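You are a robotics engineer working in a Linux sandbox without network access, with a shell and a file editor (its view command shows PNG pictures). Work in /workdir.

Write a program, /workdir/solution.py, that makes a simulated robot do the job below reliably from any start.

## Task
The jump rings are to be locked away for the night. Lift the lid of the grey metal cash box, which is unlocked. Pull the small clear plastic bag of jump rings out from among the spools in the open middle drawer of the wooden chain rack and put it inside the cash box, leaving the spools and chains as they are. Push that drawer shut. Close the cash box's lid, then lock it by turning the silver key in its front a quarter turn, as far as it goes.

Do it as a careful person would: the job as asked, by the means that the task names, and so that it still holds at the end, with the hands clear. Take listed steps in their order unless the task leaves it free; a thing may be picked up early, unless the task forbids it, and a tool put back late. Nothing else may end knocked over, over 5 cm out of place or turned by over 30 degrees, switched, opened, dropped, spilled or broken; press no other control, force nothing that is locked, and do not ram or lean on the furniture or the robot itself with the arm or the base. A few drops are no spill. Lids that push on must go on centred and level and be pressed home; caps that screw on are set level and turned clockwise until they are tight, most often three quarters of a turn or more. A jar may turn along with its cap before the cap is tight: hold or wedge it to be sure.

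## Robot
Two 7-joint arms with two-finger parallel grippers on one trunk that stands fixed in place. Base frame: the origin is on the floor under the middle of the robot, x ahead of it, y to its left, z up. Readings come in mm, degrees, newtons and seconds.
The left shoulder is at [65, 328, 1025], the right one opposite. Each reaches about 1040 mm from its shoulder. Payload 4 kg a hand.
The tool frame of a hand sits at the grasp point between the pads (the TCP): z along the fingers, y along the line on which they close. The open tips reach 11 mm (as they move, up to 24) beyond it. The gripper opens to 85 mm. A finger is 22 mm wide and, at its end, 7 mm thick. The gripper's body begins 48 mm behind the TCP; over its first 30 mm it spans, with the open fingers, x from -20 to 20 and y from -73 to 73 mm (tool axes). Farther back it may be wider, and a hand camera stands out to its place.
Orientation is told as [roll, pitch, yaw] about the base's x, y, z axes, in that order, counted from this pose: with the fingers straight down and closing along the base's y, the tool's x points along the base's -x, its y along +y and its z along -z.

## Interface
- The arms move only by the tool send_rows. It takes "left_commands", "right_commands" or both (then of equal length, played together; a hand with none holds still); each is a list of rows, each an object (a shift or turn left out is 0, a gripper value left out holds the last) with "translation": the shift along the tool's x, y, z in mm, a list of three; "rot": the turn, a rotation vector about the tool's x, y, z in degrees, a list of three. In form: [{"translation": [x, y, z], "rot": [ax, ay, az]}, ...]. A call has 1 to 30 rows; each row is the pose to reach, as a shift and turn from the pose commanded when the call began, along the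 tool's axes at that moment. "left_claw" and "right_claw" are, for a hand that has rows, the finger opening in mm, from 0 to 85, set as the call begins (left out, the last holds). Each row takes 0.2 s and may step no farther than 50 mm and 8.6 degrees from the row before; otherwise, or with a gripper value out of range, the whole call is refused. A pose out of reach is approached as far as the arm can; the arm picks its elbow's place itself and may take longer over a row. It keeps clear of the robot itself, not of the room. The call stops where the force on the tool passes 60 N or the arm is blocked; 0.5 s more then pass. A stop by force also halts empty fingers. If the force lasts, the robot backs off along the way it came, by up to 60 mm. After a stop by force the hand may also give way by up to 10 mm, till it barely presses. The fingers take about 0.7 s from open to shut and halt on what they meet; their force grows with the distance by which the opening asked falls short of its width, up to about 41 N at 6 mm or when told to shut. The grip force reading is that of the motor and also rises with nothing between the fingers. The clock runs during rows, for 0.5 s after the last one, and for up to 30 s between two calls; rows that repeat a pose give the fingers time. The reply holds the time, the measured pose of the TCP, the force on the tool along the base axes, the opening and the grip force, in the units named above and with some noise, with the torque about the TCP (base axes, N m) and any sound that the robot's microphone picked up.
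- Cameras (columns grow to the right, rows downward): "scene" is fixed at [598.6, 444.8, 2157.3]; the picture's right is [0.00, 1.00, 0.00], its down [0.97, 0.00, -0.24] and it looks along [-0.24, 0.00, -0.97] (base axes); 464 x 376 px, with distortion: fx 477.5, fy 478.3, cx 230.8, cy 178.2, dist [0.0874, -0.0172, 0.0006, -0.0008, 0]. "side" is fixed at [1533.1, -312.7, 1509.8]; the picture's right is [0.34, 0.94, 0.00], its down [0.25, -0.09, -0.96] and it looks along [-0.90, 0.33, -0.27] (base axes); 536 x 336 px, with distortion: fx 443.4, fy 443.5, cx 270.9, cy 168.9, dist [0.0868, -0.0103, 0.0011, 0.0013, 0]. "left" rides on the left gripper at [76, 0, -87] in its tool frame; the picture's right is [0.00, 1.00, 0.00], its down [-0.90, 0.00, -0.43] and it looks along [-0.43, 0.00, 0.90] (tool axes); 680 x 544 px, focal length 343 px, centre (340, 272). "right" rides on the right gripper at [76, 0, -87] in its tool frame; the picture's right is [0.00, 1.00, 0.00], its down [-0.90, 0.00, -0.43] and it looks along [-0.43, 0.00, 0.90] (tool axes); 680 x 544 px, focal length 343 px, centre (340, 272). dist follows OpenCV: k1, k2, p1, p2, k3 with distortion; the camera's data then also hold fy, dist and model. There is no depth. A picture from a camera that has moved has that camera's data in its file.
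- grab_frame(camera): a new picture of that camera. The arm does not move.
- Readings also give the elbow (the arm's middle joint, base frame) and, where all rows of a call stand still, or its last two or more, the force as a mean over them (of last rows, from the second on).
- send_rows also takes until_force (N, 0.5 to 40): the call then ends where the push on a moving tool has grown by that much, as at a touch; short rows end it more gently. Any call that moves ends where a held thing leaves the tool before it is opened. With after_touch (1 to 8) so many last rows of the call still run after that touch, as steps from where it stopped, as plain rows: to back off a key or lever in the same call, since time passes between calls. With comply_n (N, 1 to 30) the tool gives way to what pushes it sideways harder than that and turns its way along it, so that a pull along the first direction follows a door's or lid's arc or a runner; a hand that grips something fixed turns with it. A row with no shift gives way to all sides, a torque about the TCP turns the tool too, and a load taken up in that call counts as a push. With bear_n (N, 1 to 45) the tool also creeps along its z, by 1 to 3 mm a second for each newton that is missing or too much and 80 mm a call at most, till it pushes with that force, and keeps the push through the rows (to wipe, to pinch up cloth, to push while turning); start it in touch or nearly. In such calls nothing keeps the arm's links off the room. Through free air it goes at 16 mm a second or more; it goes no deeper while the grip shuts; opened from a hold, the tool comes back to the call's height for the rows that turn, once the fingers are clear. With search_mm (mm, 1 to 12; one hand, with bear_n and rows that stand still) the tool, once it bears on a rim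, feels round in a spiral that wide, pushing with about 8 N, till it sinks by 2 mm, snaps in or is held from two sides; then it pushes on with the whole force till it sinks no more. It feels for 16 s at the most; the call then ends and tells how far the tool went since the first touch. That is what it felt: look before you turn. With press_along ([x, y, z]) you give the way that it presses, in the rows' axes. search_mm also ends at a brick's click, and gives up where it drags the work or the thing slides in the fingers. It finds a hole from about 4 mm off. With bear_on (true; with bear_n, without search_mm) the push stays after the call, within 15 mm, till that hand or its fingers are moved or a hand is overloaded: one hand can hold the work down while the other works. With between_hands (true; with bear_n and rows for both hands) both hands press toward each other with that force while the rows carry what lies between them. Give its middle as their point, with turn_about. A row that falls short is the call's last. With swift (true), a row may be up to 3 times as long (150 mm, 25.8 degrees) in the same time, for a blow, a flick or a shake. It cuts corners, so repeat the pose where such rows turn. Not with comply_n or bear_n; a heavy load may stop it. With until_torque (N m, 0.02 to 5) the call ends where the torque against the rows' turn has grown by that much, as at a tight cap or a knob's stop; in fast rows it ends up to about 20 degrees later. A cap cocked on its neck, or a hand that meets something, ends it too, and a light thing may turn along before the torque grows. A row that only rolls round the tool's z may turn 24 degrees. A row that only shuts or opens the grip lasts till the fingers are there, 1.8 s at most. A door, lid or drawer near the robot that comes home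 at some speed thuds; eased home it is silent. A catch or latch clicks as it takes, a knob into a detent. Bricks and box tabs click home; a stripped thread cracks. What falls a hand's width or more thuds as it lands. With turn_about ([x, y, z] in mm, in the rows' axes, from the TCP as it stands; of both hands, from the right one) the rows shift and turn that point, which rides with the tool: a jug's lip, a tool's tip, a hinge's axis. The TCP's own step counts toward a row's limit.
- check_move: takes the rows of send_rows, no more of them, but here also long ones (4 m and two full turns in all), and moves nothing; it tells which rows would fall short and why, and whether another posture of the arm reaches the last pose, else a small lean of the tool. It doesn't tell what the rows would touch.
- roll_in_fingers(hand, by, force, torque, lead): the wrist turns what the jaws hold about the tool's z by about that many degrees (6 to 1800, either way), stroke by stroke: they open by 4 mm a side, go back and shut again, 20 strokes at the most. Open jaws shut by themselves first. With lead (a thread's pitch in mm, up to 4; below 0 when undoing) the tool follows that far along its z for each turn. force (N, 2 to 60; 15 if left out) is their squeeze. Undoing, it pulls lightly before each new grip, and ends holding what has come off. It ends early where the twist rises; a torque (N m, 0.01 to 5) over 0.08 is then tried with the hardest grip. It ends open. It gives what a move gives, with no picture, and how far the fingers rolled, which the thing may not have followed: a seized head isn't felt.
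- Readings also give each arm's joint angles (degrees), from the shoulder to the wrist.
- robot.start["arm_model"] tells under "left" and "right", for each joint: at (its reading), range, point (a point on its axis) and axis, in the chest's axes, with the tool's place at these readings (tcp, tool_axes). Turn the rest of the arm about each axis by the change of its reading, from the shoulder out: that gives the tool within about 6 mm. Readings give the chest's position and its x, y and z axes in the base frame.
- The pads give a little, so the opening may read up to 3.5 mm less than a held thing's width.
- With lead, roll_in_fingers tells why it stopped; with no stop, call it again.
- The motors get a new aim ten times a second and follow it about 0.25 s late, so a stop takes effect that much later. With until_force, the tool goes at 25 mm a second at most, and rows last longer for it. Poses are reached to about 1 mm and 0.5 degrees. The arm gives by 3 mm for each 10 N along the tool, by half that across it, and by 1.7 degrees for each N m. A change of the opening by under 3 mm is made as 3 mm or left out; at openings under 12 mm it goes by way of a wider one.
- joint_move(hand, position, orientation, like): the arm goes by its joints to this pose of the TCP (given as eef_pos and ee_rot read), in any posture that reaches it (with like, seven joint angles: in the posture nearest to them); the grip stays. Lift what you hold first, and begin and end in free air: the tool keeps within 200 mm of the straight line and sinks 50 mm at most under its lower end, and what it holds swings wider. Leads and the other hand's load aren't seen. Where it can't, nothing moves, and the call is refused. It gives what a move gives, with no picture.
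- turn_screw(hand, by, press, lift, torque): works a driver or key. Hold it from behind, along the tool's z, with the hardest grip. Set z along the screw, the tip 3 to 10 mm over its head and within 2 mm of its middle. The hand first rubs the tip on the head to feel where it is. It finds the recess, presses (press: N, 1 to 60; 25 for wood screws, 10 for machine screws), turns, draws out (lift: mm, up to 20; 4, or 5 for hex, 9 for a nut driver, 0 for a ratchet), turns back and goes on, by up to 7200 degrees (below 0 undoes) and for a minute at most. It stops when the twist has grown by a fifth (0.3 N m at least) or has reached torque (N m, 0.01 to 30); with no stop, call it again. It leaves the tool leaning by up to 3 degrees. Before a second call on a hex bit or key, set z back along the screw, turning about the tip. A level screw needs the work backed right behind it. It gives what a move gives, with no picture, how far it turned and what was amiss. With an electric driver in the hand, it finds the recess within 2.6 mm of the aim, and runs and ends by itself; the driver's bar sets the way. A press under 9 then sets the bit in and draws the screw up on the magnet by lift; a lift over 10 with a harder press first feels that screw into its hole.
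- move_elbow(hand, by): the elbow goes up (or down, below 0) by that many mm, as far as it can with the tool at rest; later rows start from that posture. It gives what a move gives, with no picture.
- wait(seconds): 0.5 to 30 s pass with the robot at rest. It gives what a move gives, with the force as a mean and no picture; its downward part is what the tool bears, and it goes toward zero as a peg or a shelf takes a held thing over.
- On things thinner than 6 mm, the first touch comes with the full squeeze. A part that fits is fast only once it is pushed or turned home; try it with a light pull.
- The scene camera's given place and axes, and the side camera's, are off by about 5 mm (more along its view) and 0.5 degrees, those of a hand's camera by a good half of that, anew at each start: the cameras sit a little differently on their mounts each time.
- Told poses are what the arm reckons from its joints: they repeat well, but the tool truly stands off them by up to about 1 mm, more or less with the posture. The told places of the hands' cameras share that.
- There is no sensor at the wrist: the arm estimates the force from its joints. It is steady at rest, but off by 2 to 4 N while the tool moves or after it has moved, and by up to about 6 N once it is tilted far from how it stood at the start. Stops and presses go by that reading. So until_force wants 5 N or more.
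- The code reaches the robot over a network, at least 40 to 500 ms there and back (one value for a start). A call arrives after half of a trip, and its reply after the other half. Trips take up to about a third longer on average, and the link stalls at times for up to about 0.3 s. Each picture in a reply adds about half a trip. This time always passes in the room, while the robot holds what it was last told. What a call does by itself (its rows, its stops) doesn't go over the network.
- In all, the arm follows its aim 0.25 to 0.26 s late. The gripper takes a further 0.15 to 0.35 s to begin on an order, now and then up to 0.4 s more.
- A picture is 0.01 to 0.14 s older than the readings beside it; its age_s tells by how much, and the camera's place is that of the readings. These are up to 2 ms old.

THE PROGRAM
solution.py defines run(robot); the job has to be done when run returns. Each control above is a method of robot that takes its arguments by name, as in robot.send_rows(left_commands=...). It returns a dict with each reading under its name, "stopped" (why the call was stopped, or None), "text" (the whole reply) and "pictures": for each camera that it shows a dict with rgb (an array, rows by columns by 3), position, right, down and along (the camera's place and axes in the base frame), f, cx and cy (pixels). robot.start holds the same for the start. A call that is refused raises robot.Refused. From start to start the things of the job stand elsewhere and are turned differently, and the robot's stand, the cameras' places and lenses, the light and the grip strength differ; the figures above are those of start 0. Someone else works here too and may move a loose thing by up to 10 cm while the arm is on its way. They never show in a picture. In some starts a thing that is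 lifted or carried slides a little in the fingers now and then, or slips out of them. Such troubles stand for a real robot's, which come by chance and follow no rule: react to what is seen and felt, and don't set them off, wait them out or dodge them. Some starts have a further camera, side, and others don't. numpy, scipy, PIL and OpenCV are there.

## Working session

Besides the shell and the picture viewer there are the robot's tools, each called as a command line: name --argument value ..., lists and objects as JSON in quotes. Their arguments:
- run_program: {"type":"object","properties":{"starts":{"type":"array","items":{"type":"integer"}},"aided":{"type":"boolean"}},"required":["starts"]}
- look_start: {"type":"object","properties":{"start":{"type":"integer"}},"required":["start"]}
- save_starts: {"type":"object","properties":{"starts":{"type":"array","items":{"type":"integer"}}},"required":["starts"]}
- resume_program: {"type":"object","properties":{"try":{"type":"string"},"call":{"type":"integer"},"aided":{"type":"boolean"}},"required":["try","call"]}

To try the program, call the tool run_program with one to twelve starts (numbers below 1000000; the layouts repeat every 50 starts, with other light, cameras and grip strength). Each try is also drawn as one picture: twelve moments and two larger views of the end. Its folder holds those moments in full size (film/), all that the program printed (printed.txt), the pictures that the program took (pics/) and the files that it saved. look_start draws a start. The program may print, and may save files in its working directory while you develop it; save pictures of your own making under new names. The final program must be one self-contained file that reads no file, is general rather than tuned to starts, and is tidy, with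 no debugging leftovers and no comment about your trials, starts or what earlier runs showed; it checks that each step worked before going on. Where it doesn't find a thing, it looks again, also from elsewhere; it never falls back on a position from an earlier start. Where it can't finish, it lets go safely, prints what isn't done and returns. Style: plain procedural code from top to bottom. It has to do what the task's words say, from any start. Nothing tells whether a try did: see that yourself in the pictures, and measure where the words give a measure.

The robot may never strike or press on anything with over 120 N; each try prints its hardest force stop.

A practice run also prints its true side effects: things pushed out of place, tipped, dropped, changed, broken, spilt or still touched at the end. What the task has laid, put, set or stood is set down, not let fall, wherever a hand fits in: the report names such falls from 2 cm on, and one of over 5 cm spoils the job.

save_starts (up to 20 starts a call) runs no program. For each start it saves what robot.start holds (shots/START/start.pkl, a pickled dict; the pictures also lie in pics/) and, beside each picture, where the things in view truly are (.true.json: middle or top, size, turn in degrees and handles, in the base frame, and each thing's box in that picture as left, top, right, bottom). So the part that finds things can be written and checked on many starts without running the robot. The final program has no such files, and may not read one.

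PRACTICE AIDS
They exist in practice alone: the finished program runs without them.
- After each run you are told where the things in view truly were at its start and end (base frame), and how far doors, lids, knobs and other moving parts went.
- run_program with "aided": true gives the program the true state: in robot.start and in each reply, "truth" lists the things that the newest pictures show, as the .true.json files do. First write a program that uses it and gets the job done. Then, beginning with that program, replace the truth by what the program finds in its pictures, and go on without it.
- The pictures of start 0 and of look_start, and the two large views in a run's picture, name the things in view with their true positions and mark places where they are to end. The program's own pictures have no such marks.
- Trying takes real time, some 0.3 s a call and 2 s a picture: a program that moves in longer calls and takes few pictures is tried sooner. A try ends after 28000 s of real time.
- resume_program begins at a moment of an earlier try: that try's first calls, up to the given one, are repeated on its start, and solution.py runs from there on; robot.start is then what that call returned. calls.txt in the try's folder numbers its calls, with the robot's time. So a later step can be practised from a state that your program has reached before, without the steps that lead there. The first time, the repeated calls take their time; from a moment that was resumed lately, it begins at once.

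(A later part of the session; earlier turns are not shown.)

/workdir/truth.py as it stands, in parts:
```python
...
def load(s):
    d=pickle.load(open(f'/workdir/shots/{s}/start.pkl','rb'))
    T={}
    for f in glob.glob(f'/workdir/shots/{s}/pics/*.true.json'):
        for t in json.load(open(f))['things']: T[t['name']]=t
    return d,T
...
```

```bash
cd /workdir; cat ident.py; echo -----; cat geo.py; echo ----; cat truth.py; echo ----; cat kin.py; echo; cat mont.py grid.py crop.py; ls runs runs/006* runs/006*/* | head -150
```

```text
import re,sys,ast
exec(open('lib0.py').read()+open('lib1.py').read())
d=pickle.load(open('shots/1/start.pkl','rb')); S['model']=d['arm_model']; S['chest']=np.array(d['chest position'])
np.set_printoptions(precision=0,suppress=True,linewidth=200)
data=[]
for f in ('runs/005_start1','runs/006_start1'):
    last={}
    for l in open(f+'/printed.txt'):
        m=re.match(r'(J?) (left|right) t \S+ (\[.*?\]) (\[.*?\]) .* q (\[.*?\])',l)
        if m:
            q=np.array(ast.literal_eval(m[5])); h=m[2]
            if h in last and not m[1] and np.abs(q-last[h]).max()>12: data.append((h,last[h],q))
            last[h]=q
def follow(h,q,p1,R1,W=np.ones(7),we=0,n=30):
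    _,_,p0,Ra=fk(h,q); w=Rot.from_matrix(Ra.T@R1).as_rotvec(); q=q.copy()
    for i in range(1,n+1):
        p=p0+(p1-p0)*i/n; R=Ra@Rot.from_rotvec(w*i/n).as_matrix()
        for k in range(2):
            P,A,t,Q=fk(h,q)
            e=np.r_[p-t,300*Rot.from_matrix(R@Q.T).as_rotvec()]
            J=np.vstack([np.cross(A,t-P).T,300*A.T])
            Je=np.cross(A,P[3]-P).T*(np.arange(7)<3)
            Mi=np.linalg.inv(np.diag(W)+we*Je.T@Je/420**2)
            q+=np.degrees(Mi@J.T@np.linalg.solve(J@Mi@J.T+1*np.eye(6),e))
    return q
for h,a,b in data:
    _,_,p,R=fk(h,b)
    print(h,a,b,'elb',fk(h,a)[0][3],fk(h,b)[0][3],'| mn',follow(h,a,p,R)-b, 'el',follow(h,a,p,R,we=5)-b)
-----
import numpy as np,pickle,cv2
from lib0 import *
def cam(f): return pickle.load(open(f+'.pkl','rb'))[0]
def ray(c,u,v):
    d=np.array(c['right'])*(u-c['cx'])/c['f']+np.array(c['down'])*(v-c['cy'])/c['f']+np.array(c['along']); return np.array(c['position']),d/np.linalg.norm(d)
def proj(c,P):
    q=(np.atleast_2d(P)-c['position'])@np.array([c['right'],c['down'],c['along']]).T
    return q[:,:2]/q[:,2:]*c['f']+[c['cx'],c['cy']]
def tri(*obs):
    A=np.zeros((3,3));b=np.zeros(3)
    for c,u,v in obs:
        o,d=ray(c,u,v);M=np.eye(3)-np.outer(d,d);A+=M;b+=M@o
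    P=np.linalg.solve(A,b); return P,[np.round(proj(c,P)[0]-[u,v],1) for c,u,v in obs]
def onz(c,u,v,z):
    o,d=ray(c,u,v); return o+d*(z-o[2])/d[2]
----
import pickle,json,glob,sys
import numpy as np
def load(s):
    d=pickle.load(open(f'/workdir/shots/{s}/start.pkl','rb'))
    T={}
    for f in glob.glob(f'/workdir/shots/{s}/pics/*.true.json'):
        for t in json.load(open(f))['things']: T[t['name']]=t
    return d,T
if __name__=='__main__':
  for s in range(50):
    d,T=load(s)
    k=T.get('cash box key',{});dr=T.get('middle chain drawer',{});g=T.get('small bag of jump rings',{});l=T.get('cash box lid',{})
    a=np.degrees(np.arctan2(-dr['axis'][1],-dr['axis'][0])); R=np.array([[np.cos(np.radians(a)),np.sin(np.radians(a))],[-np.sin(np.radians(a)),np.cos(np.radians(a))]])
    c=np.array(dr['centre'][:2])
    b=np.array(l['pivot'][:2])-np.array(l['centre'][:2]); by=np.degrees(np.arctan2(b[1],b[0]))
    print(s,len(d['pictures']),'dr',c,round(a),'base in rack',(R@-c).round(),'box',l['centre'][:2],round(by),'rel',(R@(l['centre'][:2]-c)).round(),round(by-a),'bag',(R@(g['centre'][:2]-c)).round() if g else None,round(g['yaw']-a) if g else None, g.get('tilt'),dr['now'])
----
import numpy as np
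def rodr(a,t):
    K=np.array([[0,-a[2],a[1]],[a[2],0,-a[0]],[-a[1],a[0],0]]); return np.eye(3)+np.sin(t)*K+(1-np.cos(t))*K@K
def fk(m,q):
    R=np.eye(3);t=np.zeros(3);P=[];A=[]
    for i in range(7):
        a=np.array(m['axis'][i]);a/=np.linalg.norm(a);p=np.array(m['point'][i])
        P.append(R@p+t);A.append(R@a)
        Q=rodr(a,np.radians(q[i]-m['at'][i])); t=R@(p-Q@p)+t; R=R@Q
    return np.array(P),np.array(A),R@m['tcp']+t,R@np.array(m['tool_axes']).T

import pickle,sys,cv2,numpy as np
cam=sys.argv[1]; ids=[int(a) for a in sys.argv[3:]]
ims=[]
for s in ids:
    d=pickle.load(open(f'shots/{s}/start.pkl','rb'))
    if cam not in d['pictures']: continue
    im=d['pictures'][cam]['rgb'][:,:,::-1].copy()
    h,w=im.shape[:2]; k=min(600/w,480/h)
    im=cv2.resize(im,None,fx=k,fy=k,interpolation=cv2.INTER_CUBIC)
    c=np.zeros((480,600,3),np.uint8); c[:im.shape[0],:im.shape[1]]=im[:480,:600]
    cv2.putText(c,str(s),(5,25),0,0.8,(0,255,255),2)
    ims.append(c)
while len(ims)%3: ims.append(np.zeros_like(ims[0]))
cv2.imwrite(sys.argv[2],np.vstack([np.hstack(ims[i:i+3]) for i in range(0,len(ims),3)]))
import sys,cv2,numpy as np
out=sys.argv[1]; n=int(sys.argv[2]); fs=sys.argv[3:]
W=int(1800/max(n,2)) if n>2 else 680
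ims=[]
for f in fs:
    im=cv2.imread(f); h,w=im.shape[:2]; H=int(W*0.8); k=min(W/w,H/h)
    im=cv2.resize(im,None,fx=k,fy=k,interpolation=cv2.INTER_AREA if k<1 else cv2.INTER_CUBIC)
    c=np.zeros((H,W,3),np.uint8); c[:im.shape[0],:im.shape[1]]=im[:H,:W]
    cv2.putText(c,f[-28:],(5,18),0,0.5,(0,255,255),1); ims.append(c)
while len(ims)%n: ims.append(np.zeros_like(ims[0]))
cv2.imwrite(out,np.vstack([np.hstack(ims[i:i+n]) for i in range(0,len(ims),n)]))
import sys,cv2,numpy as np
out=sys.argv[1]; ims=[]
for a in sys.argv[2:]:
    f,x,y,w,h,k=a.split(','); x,y,w,h,k=int(x),int(y),int(w),int(h),int(k)
    im=cv2.imread(f)[y:y+h,x:x+w]; im=cv2.resize(im,None,fx=k,fy=k,interpolation=cv2.INTER_CUBIC)
    st=10 if k>=5 else 20 if k>=3 else 50
    for gx in range((x+st-1)//st*st,x+w,st):
        cv2.line(im,(int((gx-x+.5)*k),0),(int((gx-x+.5)*k),6),(0,255,255)); cv2.putText(im,str(gx),(int((gx-x+.5)*k)-10,18),0,.35,(0,255,255))
    for gy in range((y+st-1)//st*st,y+h,st):
        cv2.line(im,(0,int((gy-y+.5)*k)),(6,int((gy-y+.5)*k)),(0,255,255)); cv2.putText(im,str(gy),(8,int((gy-y+.5)*k)+4),0,.35,(0,255,255))
    ims.append(im)
H=max(i.shape[0] for i in ims);W=max(i.shape[1] for i in ims)
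ims=[np.pad(i,((0,H-i.shape[0]),(0,W-i.shape[1]),(0,0))) for i in ims]
n=max(1,min(len(ims),1900//W))
while len(ims)%n: ims.append(ims[0]*0)
cv2.imwrite(out,np.vstack([np.hstack(ims[i:i+n]) for i in range(0,len(ims),n)]))
runs/006_start1/c1.pkl
runs/006_start1/c1.png
runs/006_start1/c2.pkl
runs/006_start1/c2.png
runs/006_start1/c3.pkl
runs/006_start1/c3.png
runs/006_start1/calls.txt
runs/006_start1/d1.pkl
runs/006_start1/d1.png
runs/006_start1/d10.pkl
runs/006_start1/d10.png
runs/006_start1/d11.pkl
runs/006_start1/d11.png
runs/006_start1/d12.pkl
runs/006_start1/d12.png
runs/006_start1/d13.pkl
runs/006_start1/d13.png
runs/006_start1/d14.pkl
runs/006_start1/d14.png
runs/006_start1/d15.pkl
runs/006_start1/d15.png
runs/006_start1/d16.pkl
runs/006_start1/d16.png
runs/006_start1/d2.pkl
runs/006_start1/d2.png
runs/006_start1/d3.pkl
runs/006_start1/d3.png
runs/006_start1/d4.pkl
runs/006_start1/d4.png
runs/006_start1/d5.pkl
runs/006_start1/d5.png
runs/006_start1/d6.pkl
runs/006_start1/d6.png
runs/006_start1/d7.pkl
runs/006_start1/d7.png
runs/006_start1/d8.pkl
runs/006_start1/d8.png
runs/006_start1/d8s.pkl
runs/006_start1/d8s.png
runs/006_start1/d9.pkl
runs/006_start1/d9.png
runs/006_start1/e1.pkl
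runs/006_start1/e1.png
runs/006_start1/e2.pkl
runs/006_start1/e2.png
runs/006_start1/e3.pkl
runs/006_start1/e3.png
runs/006_start1/e4.pkl
runs/006_start1/e4.png
runs/006_start1/e5.pkl
runs/006_start1/e5.png
runs/006_start1/e6.pkl
runs/006_start1/e6.png
runs/006_start1/e7.pkl
runs/006_start1/e7.png
runs/006_start1/e8.pkl
runs/006_start1/e8.png
runs/006_start1/film.png
runs/006_start1/k1.pkl
runs/006_start1/k1.png
runs/006_start1/k2.pkl
runs/006_start1/k2.png
runs/006_start1/k3.pkl
runs/006_start1/k3.png
runs/006_start1/k4.pkl
runs/006_start1/k4.png
runs/006_start1/k5.pkl
runs/006_start1/k5.png
runs/006_start1/k6.pkl
runs/006_start1/k6.png
runs/006_start1/k7.pkl
runs/006_start1/k7.png
runs/006_start1/printed.txt
runs/006_start1/solution.py

runs:
004_start1
005_start1
006_start1

runs/006_start1:
c1.pkl
c1.png
c2.pkl
c2.png
c3.pkl
c3.png
calls.txt
d1.pkl
d1.png
d10.pkl
d10.png
d11.pkl
d11.png
d12.pkl
d12.png
d13.pkl
d13.png
d14.pkl
d14.png
d15.pkl
d15.png
d16.pkl
d16.png
d2.pkl
d2.png
d3.pkl
d3.png
d4.pkl
d4.png
d5.pkl
d5.png
d6.pkl
d6.png
d7.pkl
d7.png
d8.pkl
d8.png
d8s.pkl
d8s.png
d9.pkl
d9.png
e1.pkl
e1.png
e2.pkl
e2.png
e3.pkl
e3.png
e4.pkl
e4.png
e5.pkl
e5.png
e6.pkl
e6.png
e7.pkl
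e7.png
e8.pkl
e8.png
film
film.png
k1.pkl
k1.png
k2.pkl
k2.png
k3.pkl
k3.png
k4.pkl
k4.png
k5.pkl
k5.png
```

View /workdir/runs/006_start1/film.png

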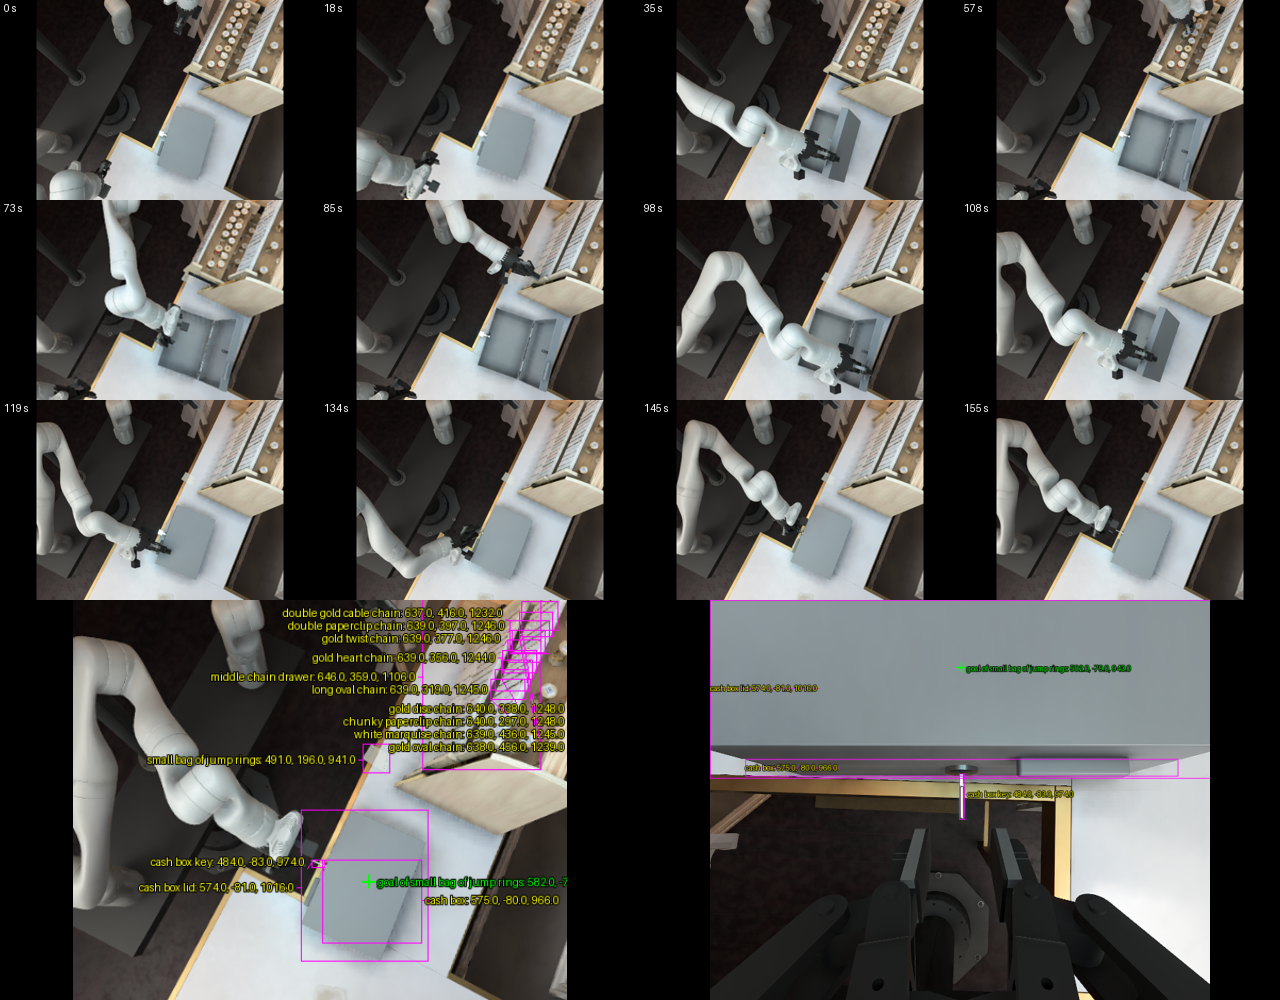

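```bash
cd /workdir; R=runs/006_start1; python grid.py v/a.png 3 $R/c1.png $R/c3.png $R/d1.png $R/d3.png $R/d4.png $R/d5.png $R/d9.png $R/d13.png $R/k1.png; python -c "
import json
for t in json.load(open('shots/1/pics/'+sorted(__import__('os').listdir('shots/1/pics'))[-1] )).get('things',[]): print(t)
"; ls shots/1/pics
```

```text
{'name': 'cash box lid', 'centre': [590.0, -75.0, 1016.0], 'handles': [[510.0, -144.0, 1000.0]], 'moves': 'turns', 'axis': [-0.12, 0.99, 0.0], 'pivot': [678.0, -63.0, 994.0], 'now': -0.0, 'shut_open': [0.0, 105.0], 'box': [296, 209, 384, 259]}
{'name': 'small bag of jump rings', 'centre': [560.0, 400.0, 1111.0], 'size': [42.0, 1.0, 63.0], 'yaw': 31.0, 'tilt': 3, 'foot_top_z': [1080.0, 1143.0], 'box': [306, 145, 316, 159]}
{'name': 'middle chain drawer', 'centre': [521.0, 359.0, 1106.0], 'handles': [[478.0, 177.0, 1146.0]], 'moves': 'slides', 'axis': [-1.0, 0.0, 0.0], 'now': 125.0, 'shut_open': [0.0, 125.0], 'box': [282, 128, 331, 182]}
{'name': 'cash box key', 'centre': [501.0, -81.0, 969.0], 'handles': [[486.0, -87.0, 970.0]], 'moves': 'turns', 'axis': [-0.99, -0.12, 0.0], 'pivot': [510.0, -84.0, 970.0], 'now': 90.0, 'shut_open': [0.0, 90.0], 'box': [290, 244, 302, 249]}
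{'name': 'gold paperclip chain', 'centre': [480.0, 335.0, 1127.0], 'corners': [[489.0, 335.0, 1165.0], [471.0, 336.0, 1089.0], [471.0, 336.0, 1089.0], [489.0, 335.0, 1165.0]], 'top_z': 1165.0}
{'name': 'green enamel chain', 'centre': [480.0, 354.0, 1126.0], 'corners': [[489.0, 353.0, 1166.0], [470.0, 354.0, 1086.0], [470.0, 354.0, 1086.0], [489.0, 353.0, 1166.0]], 'top_z': 1166.0}
{'name': 'rainbow enamel chain', 'centre': [480.0, 315.0, 1127.0], 'corners': [[490.0, 314.0, 1167.0], [470.0, 315.0, 1087.0], [470.0, 315.0, 1087.0], [490.0, 314.0, 1167.0]], 'top_z': 1167.0}
{'name': 'gold figaro chain', 'centre': [480.0, 373.0, 1125.0], 'corners': [[490.0, 373.0, 1167.0], [469.0, 373.0, 1083.0], [469.0, 373.0, 1083.0], [490.0, 373.0, 1167.0]], 'top_z': 1167.0}
{'name': 'red enamel chain', 'centre': [480.0, 295.0, 1125.0], 'corners': [[489.0, 294.0, 1167.0], [470.0, 295.0, 1084.0], [470.0, 295.0, 1084.0], [489.0, 294.0, 1167.0]], 'top_z': 1167.0}
{'name': 'gold rolo chain', 'centre': [479.0, 393.0, 1124.0], 'corners': [[489.0, 392.0, 1165.0], [469.0, 393.0, 1083.0], [469.0, 393.0, 1083.0], [489.0, 392.0, 1165.0]], 'top_z': 1165.0}
{'name': 'blue enamel chain', 'centre': [479.0, 275.0, 1124.0], 'corners': [[490.0, 275.0, 1167.0], [469.0, 276.0, 1080.0], [469.0, 276.0, 1080.0], [490.0, 275.0, 1167.0]], 'top_z': 1167.0}
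{'name': 'green bead chain', 'centre': [479.0, 255.0, 1123.0], 'corners': [[489.0, 256.0, 1166.0], [489.0, 256.0, 1166.0], [469.0, 255.0, 1080.0], [469.0, 255.0, 1080.0]], 'top_z': 1166.0}
{'name': 'gold wheat chain', 'centre': [480.0, 415.0, 1127.0], 'corners': [[490.0, 414.0, 1168.0], [470.0, 415.0, 1085.0], [470.0, 415.0, 1085.0], [490.0, 414.0, 1168.0]], 'top_z': 1168.0}
{'name': 'right looped gold chain', 'centre': [482.0, 294.0, 1064.0], 'corners': [[482.0, 284.0, 1080.0], [482.0, 304.0, 1080.0], [482.0, 304.0, 1080.0], [482.0, 284.0, 1080.0]], 'top_z': 1080.0}
{'name': 'left looped gold chain', 'centre': [482.0, 418.0, 1062.0], 'corners': [[482.0, 408.0, 1080.0], [482.0, 427.0, 1080.0], [482.0, 427.0, 1080.0], [482.0, 408.0, 1080.0]], 'top_z': 1080.0}
{'name': 'turquoise bead chain', 'centre': [480.0, 217.0, 1125.0], 'corners': [[490.0, 217.0, 1167.0], [469.0, 218.0, 1084.0], [469.0, 218.0, 1084.0], [490.0, 217.0, 1167.0]], 'top_z': 1167.0}
000_left.json
000_left.png
000_left.true.json
000_right.json
000_right.png
000_right.true.json
000_scene.json
000_scene.png
000_scene.true.json
000_side.json
000_side.png
000_side.true.json
```

View /workdir/v/a.png

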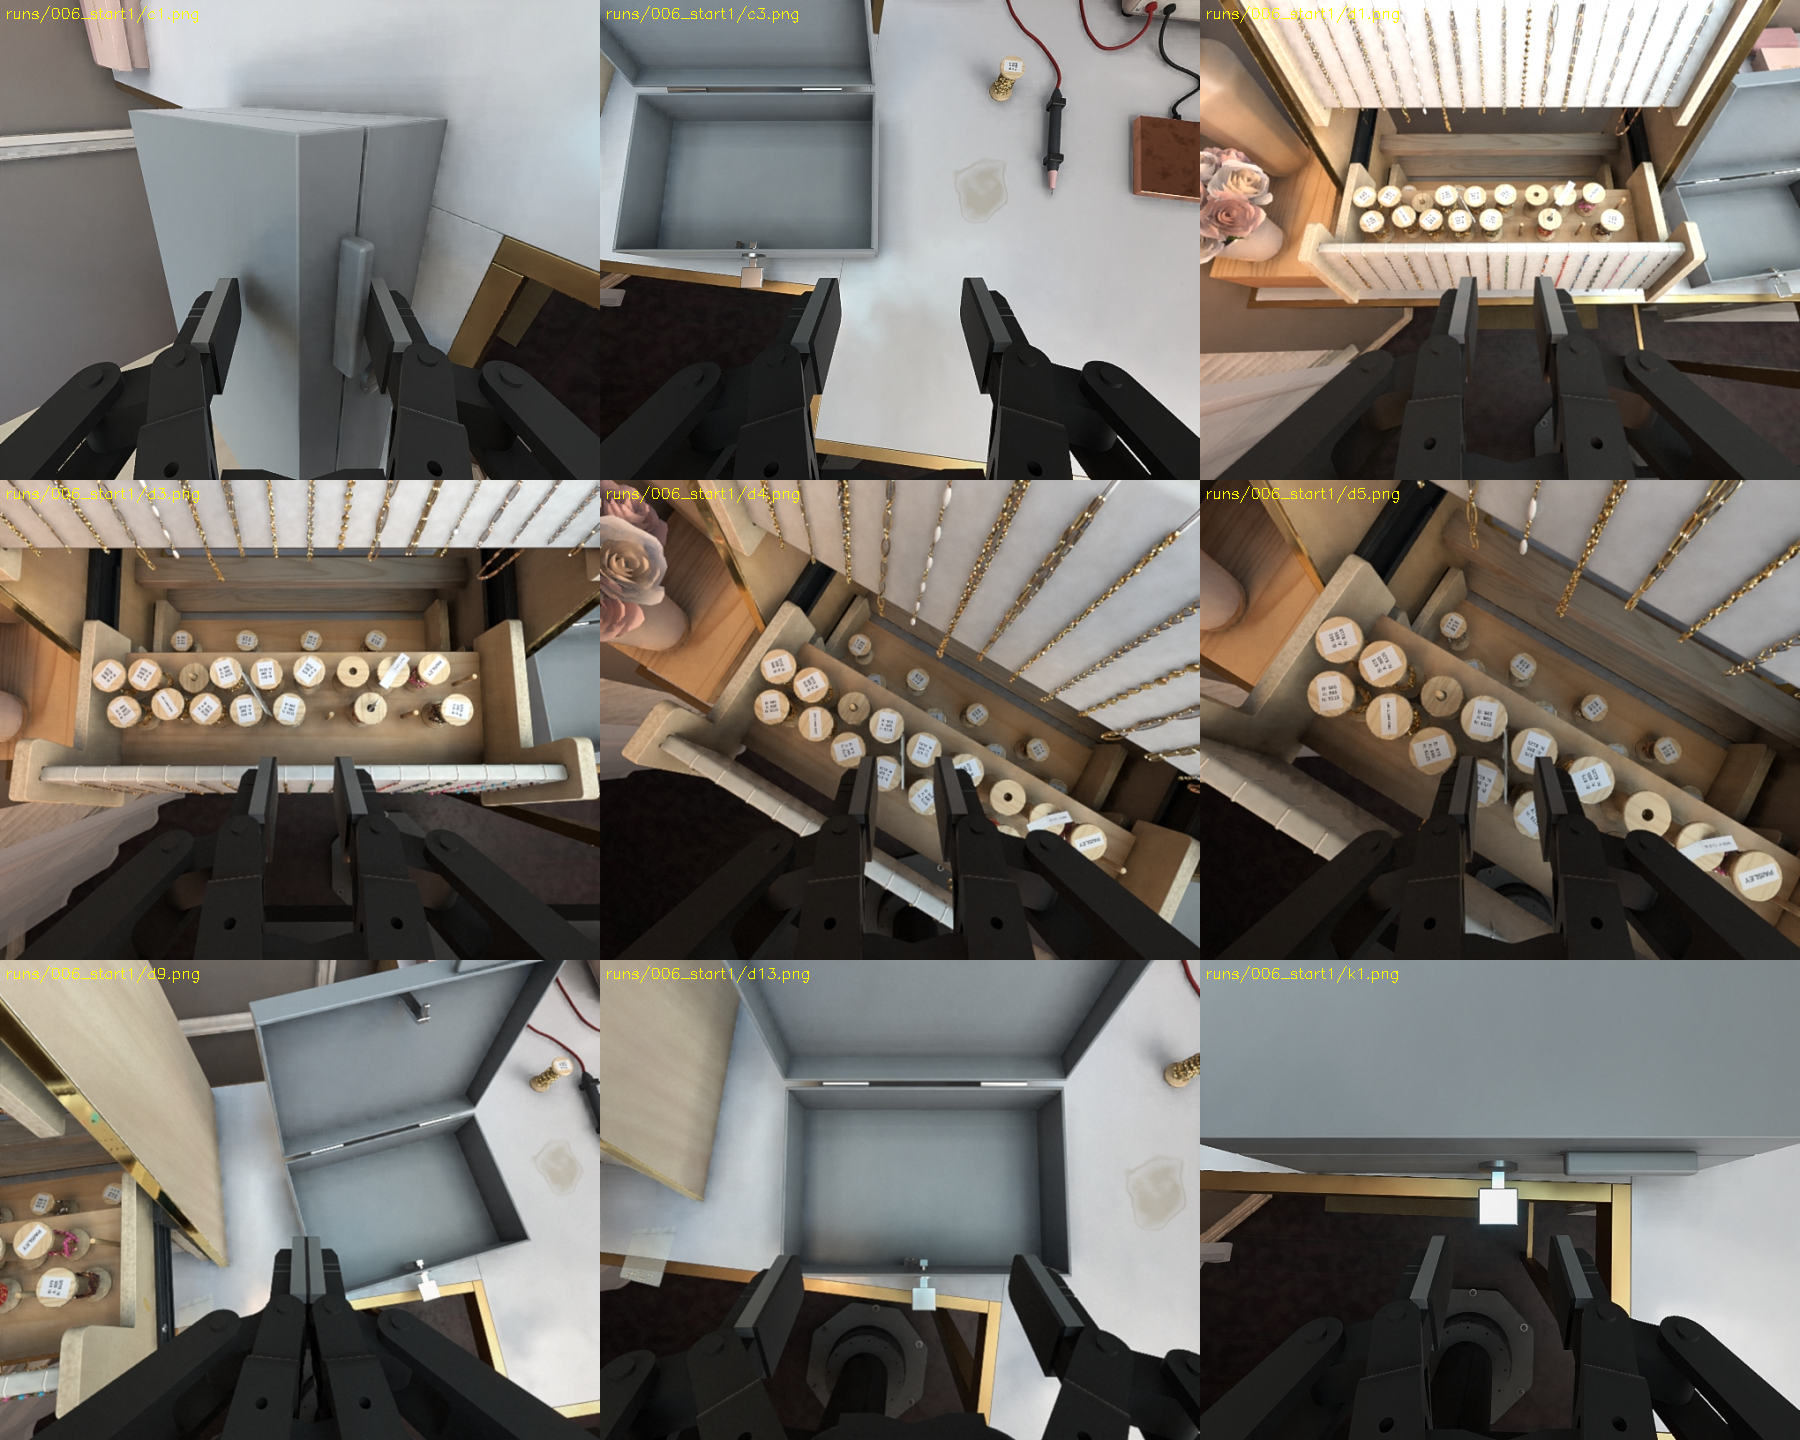

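```bash
cd /workdir; python grid.py v/a.png 4 shots/{0,1,2,3,4,5}/pics/000_{left,right}.png; python - <<'E'
import pickle
for s in range(0,50,5):
    d=pickle.load(open(f'shots/{s}/start.pkl','rb'))
    print(s,[(c,p['rgb'].shape[:2],round(p['f'],1),p['cx'],p['cy'],'dist' in p) for c,p in d['pictures'].items()], d['left_width'])
print(d['pictures']['left'].keys(), d['pictures']['scene'].keys())
E
R=runs/006_start1; python crop.py v/b.png $R/d13.png,100,280,200,200,4 $R/c3.png,380,280,200,200,4
```

```text
0 [('scene', (376, 464), 477.5, 230.8, 178.2, True), ('right', (544, 680), 342.8, 340.0, 272.0, False), ('left', (544, 680), 342.8, 340.0, 272.0, False), ('side', (336, 536), 443.4, 270.9, 168.9, True)] 85.0
5 [('scene', (376, 464), 395.0, 230.8, 178.2, True), ('right', (544, 680), 342.8, 340.0, 272.0, False), ('left', (544, 680), 342.8, 340.0, 272.0, False), ('side', (336, 536), 355.0, 270.9, 168.9, True)] 85.3
10 [('scene', (376, 464), 386.9, 230.8, 178.2, True), ('right', (544, 680), 342.8, 340.0, 272.0, False), ('left', (544, 680), 342.8, 340.0, 272.0, False), ('side', (336, 536), 372.0, 270.9, 168.9, True)] 85.1
15 [('scene', (376, 464), 438.9, 230.8, 178.2, True), ('right', (544, 680), 342.8, 340.0, 272.0, False), ('left', (544, 680), 342.8, 340.0, 272.0, False), ('side', (336, 536), 343.1, 270.9, 168.9, True)] 85.1
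20 [('scene', (376, 464), 349.2, 230.8, 178.2, True), ('right', (544, 680), 342.8, 340.0, 272.0, False), ('left', (544, 680), 342.8, 340.0, 272.0, False), ('side', (336, 536), 359.6, 270.9, 168.9, True)] 85.2
25 [('scene', (376, 464), 340.2, 230.8, 178.2, True), ('right', (544, 680), 342.8, 340.0, 272.0, False), ('left', (544, 680), 342.8, 340.0, 272.0, False), ('side', (336, 536), 318.1, 270.9, 168.9, True)] 85.2
30 [('scene', (376, 464), 404.3, 230.8, 178.2, True), ('right', (544, 680), 342.8, 340.0, 272.0, False), ('left', (544, 680), 342.8, 340.0, 272.0, False), ('side', (336, 536), 375.0, 270.9, 168.9, True)] 85.2
35 [('scene', (376, 464), 376.4, 230.8, 178.2, True), ('right', (544, 680), 342.8, 340.0, 272.0, False), ('left', (544, 680), 342.8, 340.0, 272.0, False), ('side', (336, 536), 337.8, 270.9, 168.9, True)] 85.3
40 [('scene', (376, 464), 364.3, 230.8, 178.2, True), ('right', (544, 680), 342.8, 340.0, 272.0, False), ('left', (544, 680), 342.8, 340.0, 272.0, False), ('side', (336, 536), 331.8, 270.9, 168.9, True)] 85.3
45 [('scene', (376, 464), 462.1, 230.8, 178.2, True), ('right', (544, 680), 342.8, 340.0, 272.0, False), ('left', (544, 680), 342.8, 340.0, 272.0, False), ('side', (336, 536), 443.4, 270.9, 168.9, True)] 85.1
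dict_keys(['position', 'right', 'down', 'along', 'f', 'cx', 'cy', 'age_s', 'rgb']) dict_keys(['position', 'right', 'down', 'along', 'f', 'cx', 'cy', 'fy', 'dist', 'model', 'age_s', 'rgb'])
```

View /workdir/v/a.png

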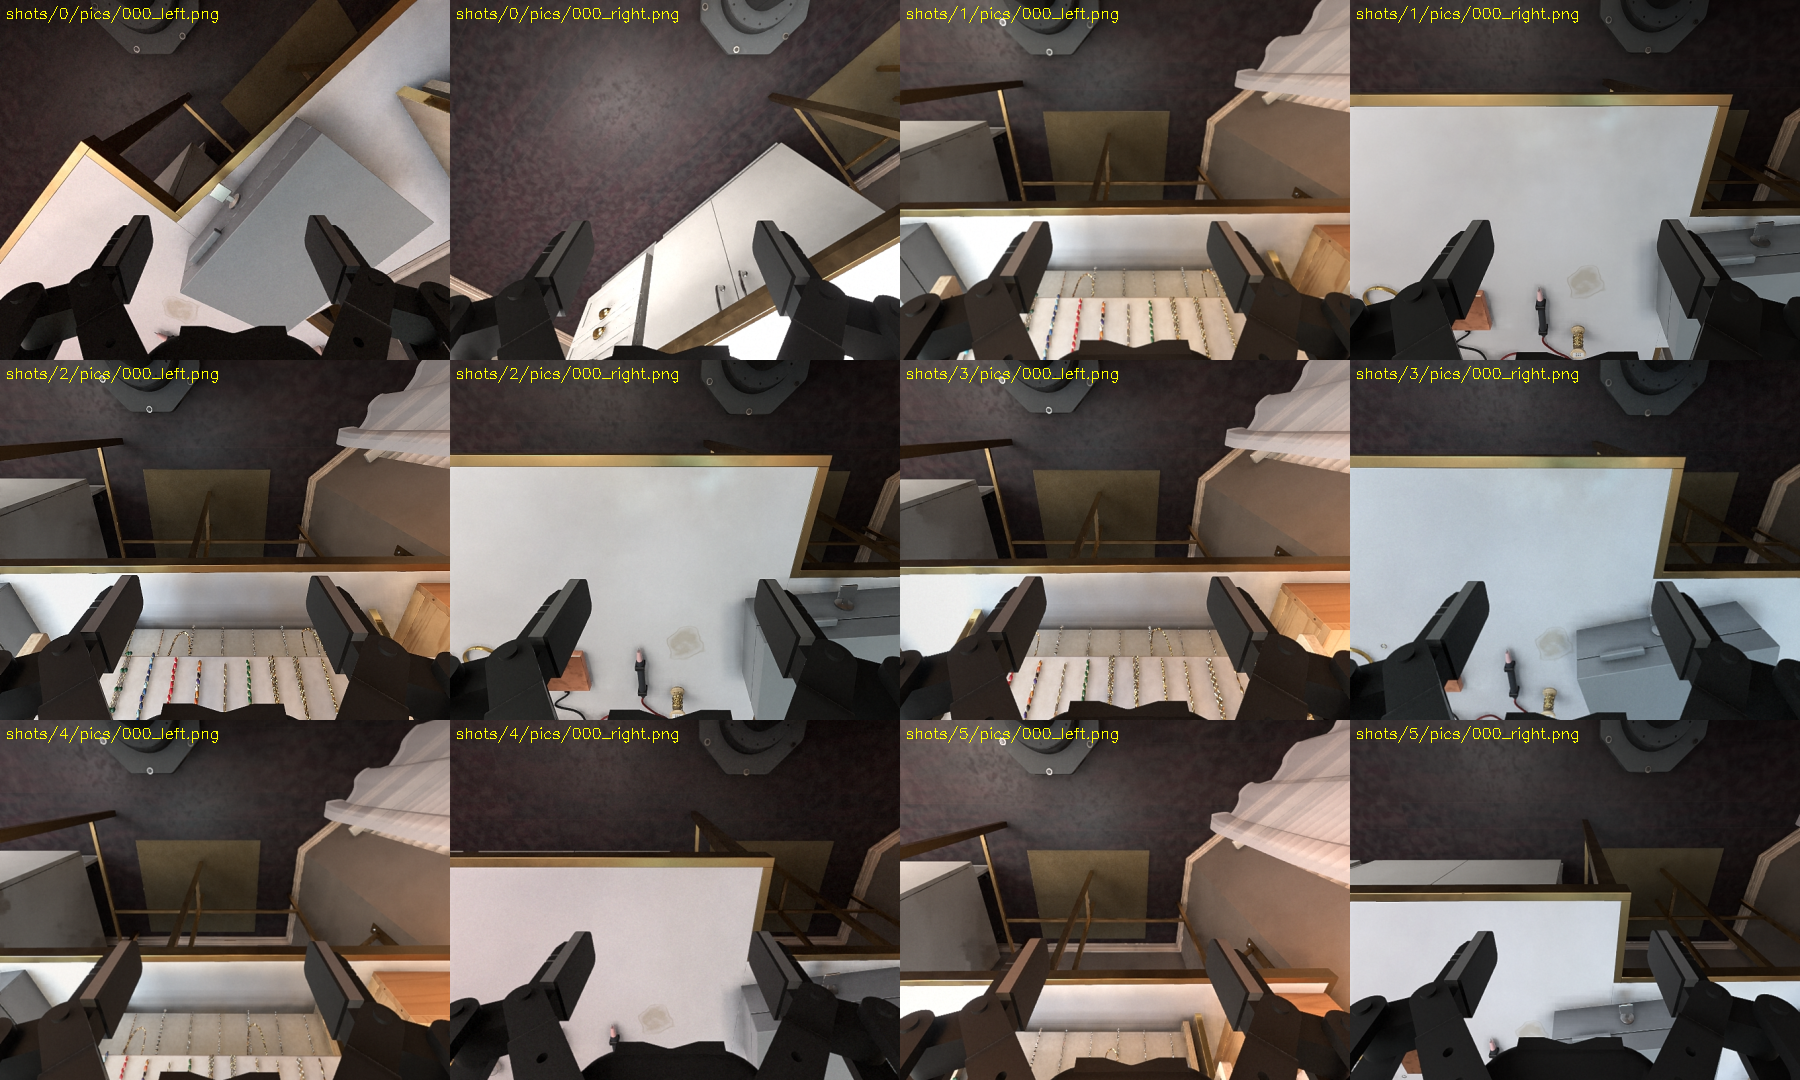

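View /workdir/v/b.png

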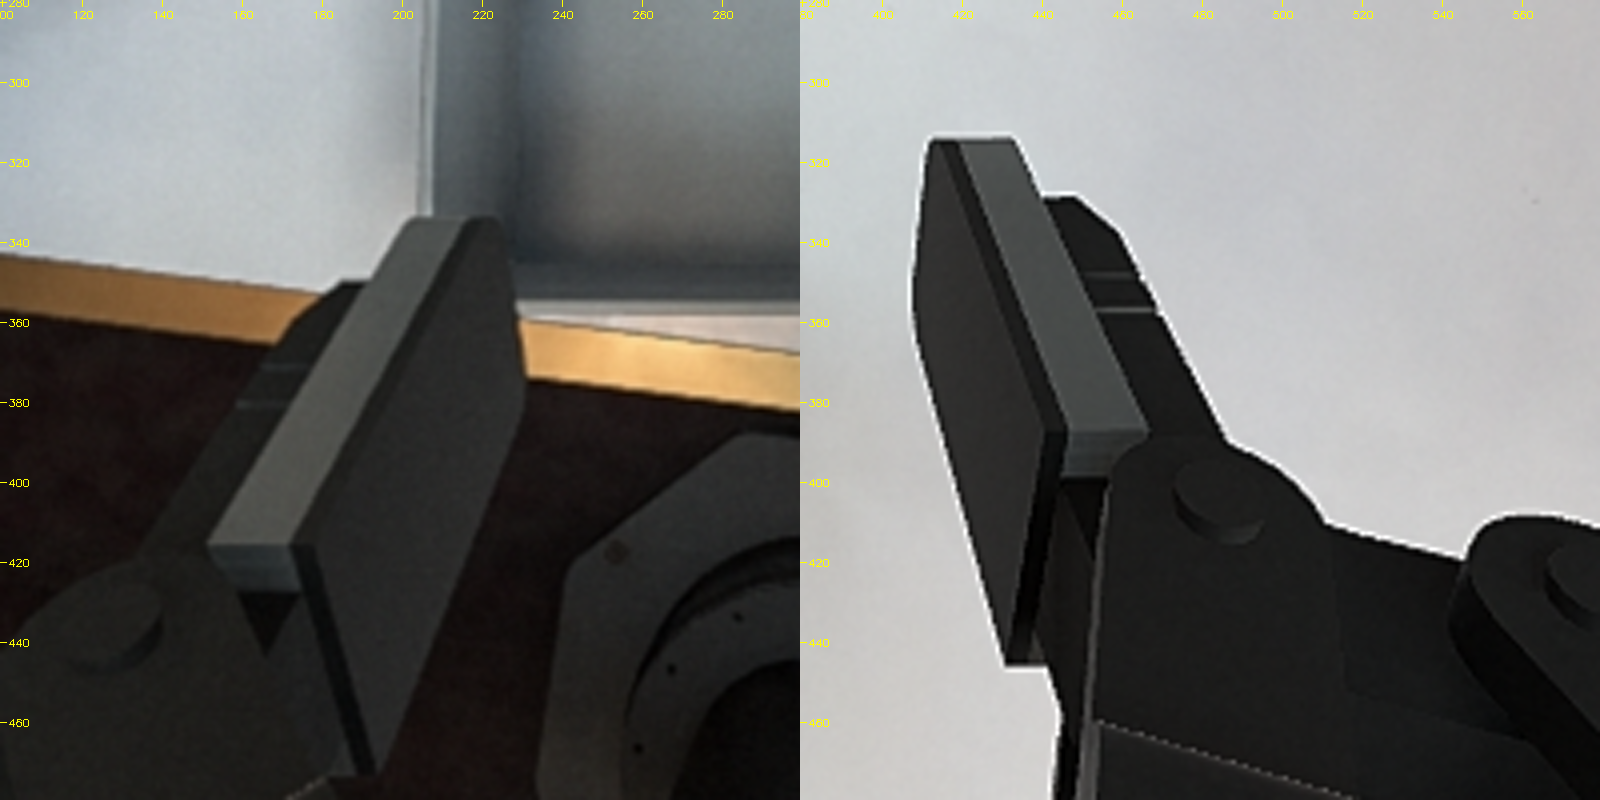

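```bash
cd /workdir; python truth.py | cut -c1-150; python mont.py side v/a.png 0 46 12 39 7 14 8 21 42
```

```text
0 4 dr [150. 658.] 45 base in rack [-571. -359.] box [494.0, 413.0] 56 rel [  70. -416.] 11 bag [39. 40.] 31 3 125.0
1 4 dr [521. 359.] 0 base in rack [-521. -359.] box [590.0, -75.0] 8 rel [  69. -434.] 8 bag [39. 41.] 31 3 125.0
2 4 dr [521. 359.] 0 base in rack [-521. -359.] box [593.0, -98.0] 6 rel [  72. -457.] 6 bag [39. 41.] 31 3 125.0
3 4 dr [521. 309.] 0 base in rack [-521. -309.] box [637.0, -191.0] 15 rel [ 116. -500.] 15 bag [39. 41.] 31 3 125.0
4 4 dr [571. 309.] 0 base in rack [-571. -309.] box [649.0, -88.0] 10 rel [  78. -397.] 10 bag [39. 41.] 31 3 125.0
5 4 dr [621. 259.] 0 base in rack [-621. -259.] box [717.0, -237.0] 9 rel [  96. -496.] 9 bag [39. 41.] 31 3 125.0
6 4 dr [571. 309.] 0 base in rack [-571. -309.] box [652.0, -254.0] -8 rel [  81. -563.] -8 bag [39. 41.] 31 3 125.0
7 4 dr [471. 409.] 0 base in rack [-471. -409.] box [541.0, -1.0] 8 rel [  70. -410.] 8 bag [39. 41.] 31 3 125.0
8 4 dr [721. 259.] 0 base in rack [-721. -259.] box [823.0, -163.0] 1 rel [ 102. -422.] 1 bag [39. 41.] 31 3 125.0
9 4 dr [521. 259.] 0 base in rack [-521. -259.] box [631.0, -186.0] -3 rel [ 110. -445.] -3 bag [39. 41.] 31 3 125.0
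10 4 dr [571. 609.] 0 base in rack [-571. -609.] box [661.0, 105.0] 14 rel [  90. -504.] 14 bag [39. 41.] 31 3 125.0
11 4 dr [621. 259.] 0 base in rack [-621. -259.] box [714.0, -185.0] 10 rel [  93. -444.] 10 bag [39. 41.] 31 3 125.0
12 4 dr [905.  98.] -45 base in rack [-571. -709.] box [664.0, -269.0] -38 rel [  89. -430.] 7 bag [40. 40.] 31 3 125.0
13 4 dr [521. 259.] 0 base in rack [-521. -259.] box [610.0, -270.0] 7 rel [  89. -529.] 7 bag [39. 41.] 31 3 125.0
14 4 dr [521. 159.] 0 base in rack [-521. -159.] box [644.0, -288.0] -5 rel [ 123. -447.] -5 bag [39. 41.] 31 3 125.0
15 4 dr [521. 309.] 0 base in rack [-521. -309.] box [596.0, -118.0] 14 rel [  75. -427.] 14 bag [39. 41.] 31 3 125.0
16 4 dr [571. 359.] 0 base in rack [-571. -359.] box [641.0, -137.0] 0 rel [  70. -496.] 0 bag [39. 41.] 31 3 125.0
17 4 dr [521. 459.] 0 base in rack [-521. -459.] box [618.0, -37.0] 5 rel [  97. -496.] 5 bag [39. 41.] 31 3 125.0
18 4 dr [521. 359.] 0 base in rack [-521. -359.] box [635.0, -66.0] 11 rel [ 114. -425.] 11 bag [39. 41.] 31 3 125.0
19 4 dr [471. 409.] 0 base in rack [-471. -409.] box [568.0, -24.0] 3 rel [  97. -433.] 3 bag [39. 41.] 31 3 125.0
20 4 dr [521. 359.] 0 base in rack [-521. -359.] box [610.0, -124.0] 4 rel [  89. -483.] 4 bag [39. 41.] 31 3 125.0
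21 4 dr [721. 259.] 0 base in rack [-721. -259.] box [804.0, -269.0] 1 rel [  83. -528.] 1 bag [39. 41.] 31 3 125.0
22 4 dr [521. 259.] 0 base in rack [-521. -259.] box [602.0, -209.0] -2 rel [  81. -468.] -2 bag [39. 41.] 31 3 125.0
23 4 dr [671. 309.] 0 base in rack [-671. -309.] box [774.0, -189.0] 7 rel [ 103. -498.] 7 bag [39. 41.] 31 3 125.0
24 4 dr [521. 359.] 0 base in rack [-521. -359.] box [618.0, -82.0] 14 rel [  97. -441.] 14 bag [39. 41.] 31 3 125.0
25 4 dr [571. 209.] 0 base in rack [-571. -209.] box [646.0, -215.0] 12 rel [  75. -424.] 12 bag [39. 41.] 31 3 125.0
26 4 dr [521. 409.] 0 base in rack [-521. -409.] box [634.0, -93.0] 16 rel [ 113. -502.] 16 bag [39. 41.] 31 3 125.0
27 4 dr [471. 409.] 0 base in rack [-471. -409.] box [564.0, -22.0] 1 rel [  93. -431.] 1 bag [39. 41.] 31 3 125.0
28 4 dr [471. 409.] 0 base in rack [-471. -409.] box [570.0, -56.0] -4 rel [  99. -465.] -4 bag [39. 41.] 31 3 125.0
29 4 dr [621. 259.] 0 base in rack [-621. -259.] box [702.0, -228.0] -3 rel [  81. -487.] -3 bag [39. 41.] 31 3 125.0
30 4 dr [521. 409.] 0 base in rack [-521. -409.] box [615.0, 12.0] 11 rel [  94. -397.] 11 bag [39. 41.] 31 3 125.0
31 4 dr [521. 259.] 0 base in rack [-521. -259.] box [636.0, -209.0] -10 rel [ 115. -468.] -10 bag [39. 41.] 31 3 125.0
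32 4 dr [571. 409.] 0 base in rack [-571. -409.] box [654.0, -176.0] -12 rel [  83. -585.] -12 bag [39. 41.] 31 3 125.0
33 4 dr [521. 359.] 0 base in rack [-521. -359.] box [599.0, -132.0] 16 rel [  78. -491.] 16 bag [39. 41.] 31 3 125.0
34 4 dr [571. 209.] 0 base in rack [-571. -209.] box [648.0, -242.0] 16 rel [  77. -451.] 16 bag [39. 41.] 31 3 125.0
35 4 dr [521. 259.] 0 base in rack [-521. -259.] box [629.0, -197.0] 18 rel [ 108. -456.] 18 bag [39. 41.] 31 3 125.0
36 4 dr [905.  98.] -45 base in rack [-571. -709.] box [679.0, -284.0] -54 rel [ 110. -430.] -9 bag [40. 40.] 31 3 125.0
37 4 dr [571. 359.] 0 base in rack [-571. -359.] box [658.0, -146.0] 17 rel [  87. -505.] 17 bag [39. 41.] 31 3 125.0
38 4 dr [671. 309.] 0 base in rack [-671. -309.] box [771.0, -152.0] 6 rel [ 100. -461.] 6 bag [39. 41.] 31 3 125.0
39 4 dr [834.  27.] -45 base in rack [-571. -609.] box [563.0, -371.0] -53 rel [  90. -473.] -8 bag [40. 41.] 31 3 125.0
40 4 dr [571. 359.] 0 base in rack [-571. -359.] box [662.0, -114.0] 10 rel [  91. -473.] 10 bag [39. 41.] 31 3 125.0
41 4 dr [905.  98.] -45 base in rack [-571. -709.] box [658.0, -298.0] -52 rel [ 105. -455.] -7 bag [40. 40.] 31 3 125.0
42 4 dr [621. 259.] 0 base in rack [-621. -259.] box [722.0, -330.0] 2 rel [ 101. -589.] 2 bag [39. 41.] 31 3 125.0
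43 4 dr [571. 359.] 0 base in rack [-571. -359.] box [660.0, -163.0] -2 rel [  89. -522.] -2 bag [39. 41.] 31 3 125.0
44 4 dr [521. 259.] 0 base in rack [-521. -259.] box [623.0, -137.0] 12 rel [ 102. -396.] 12 bag [39. 41.] 31 3 125.0
45 4 dr [521. 359.] 0 base in rack [-521. -359.] box [635.0, -52.0] -10 rel [ 114. -411.] -10 bag [39. 41.] 31 3 125.0
46 4 dr [ 79. 658.] 45 base in rack [-521. -409.] box [487.0, 424.0] 52 rel [ 123. -454.] 7 bag [39. 40.] 31 3 125.0
47 4 dr [721. 259.] 0 base in rack [-721. -259.] box [831.0, -143.0] 1 rel [ 110. -402.] 1 bag [39. 41.] 31 3 125.0
48 4 dr [721. 359.] 0 base in rack [-721. -359.] box [807.0, -114.0] 8 rel [  86. -473.] 8 bag [39. 41.] 31 3 125.0
49 4 dr [571. 309.] 0 base in rack [-571. -309.] box [696.0, -178.0] 16 rel [ 125. -487.] 16 bag [39. 41.] 31 3 125.0
```

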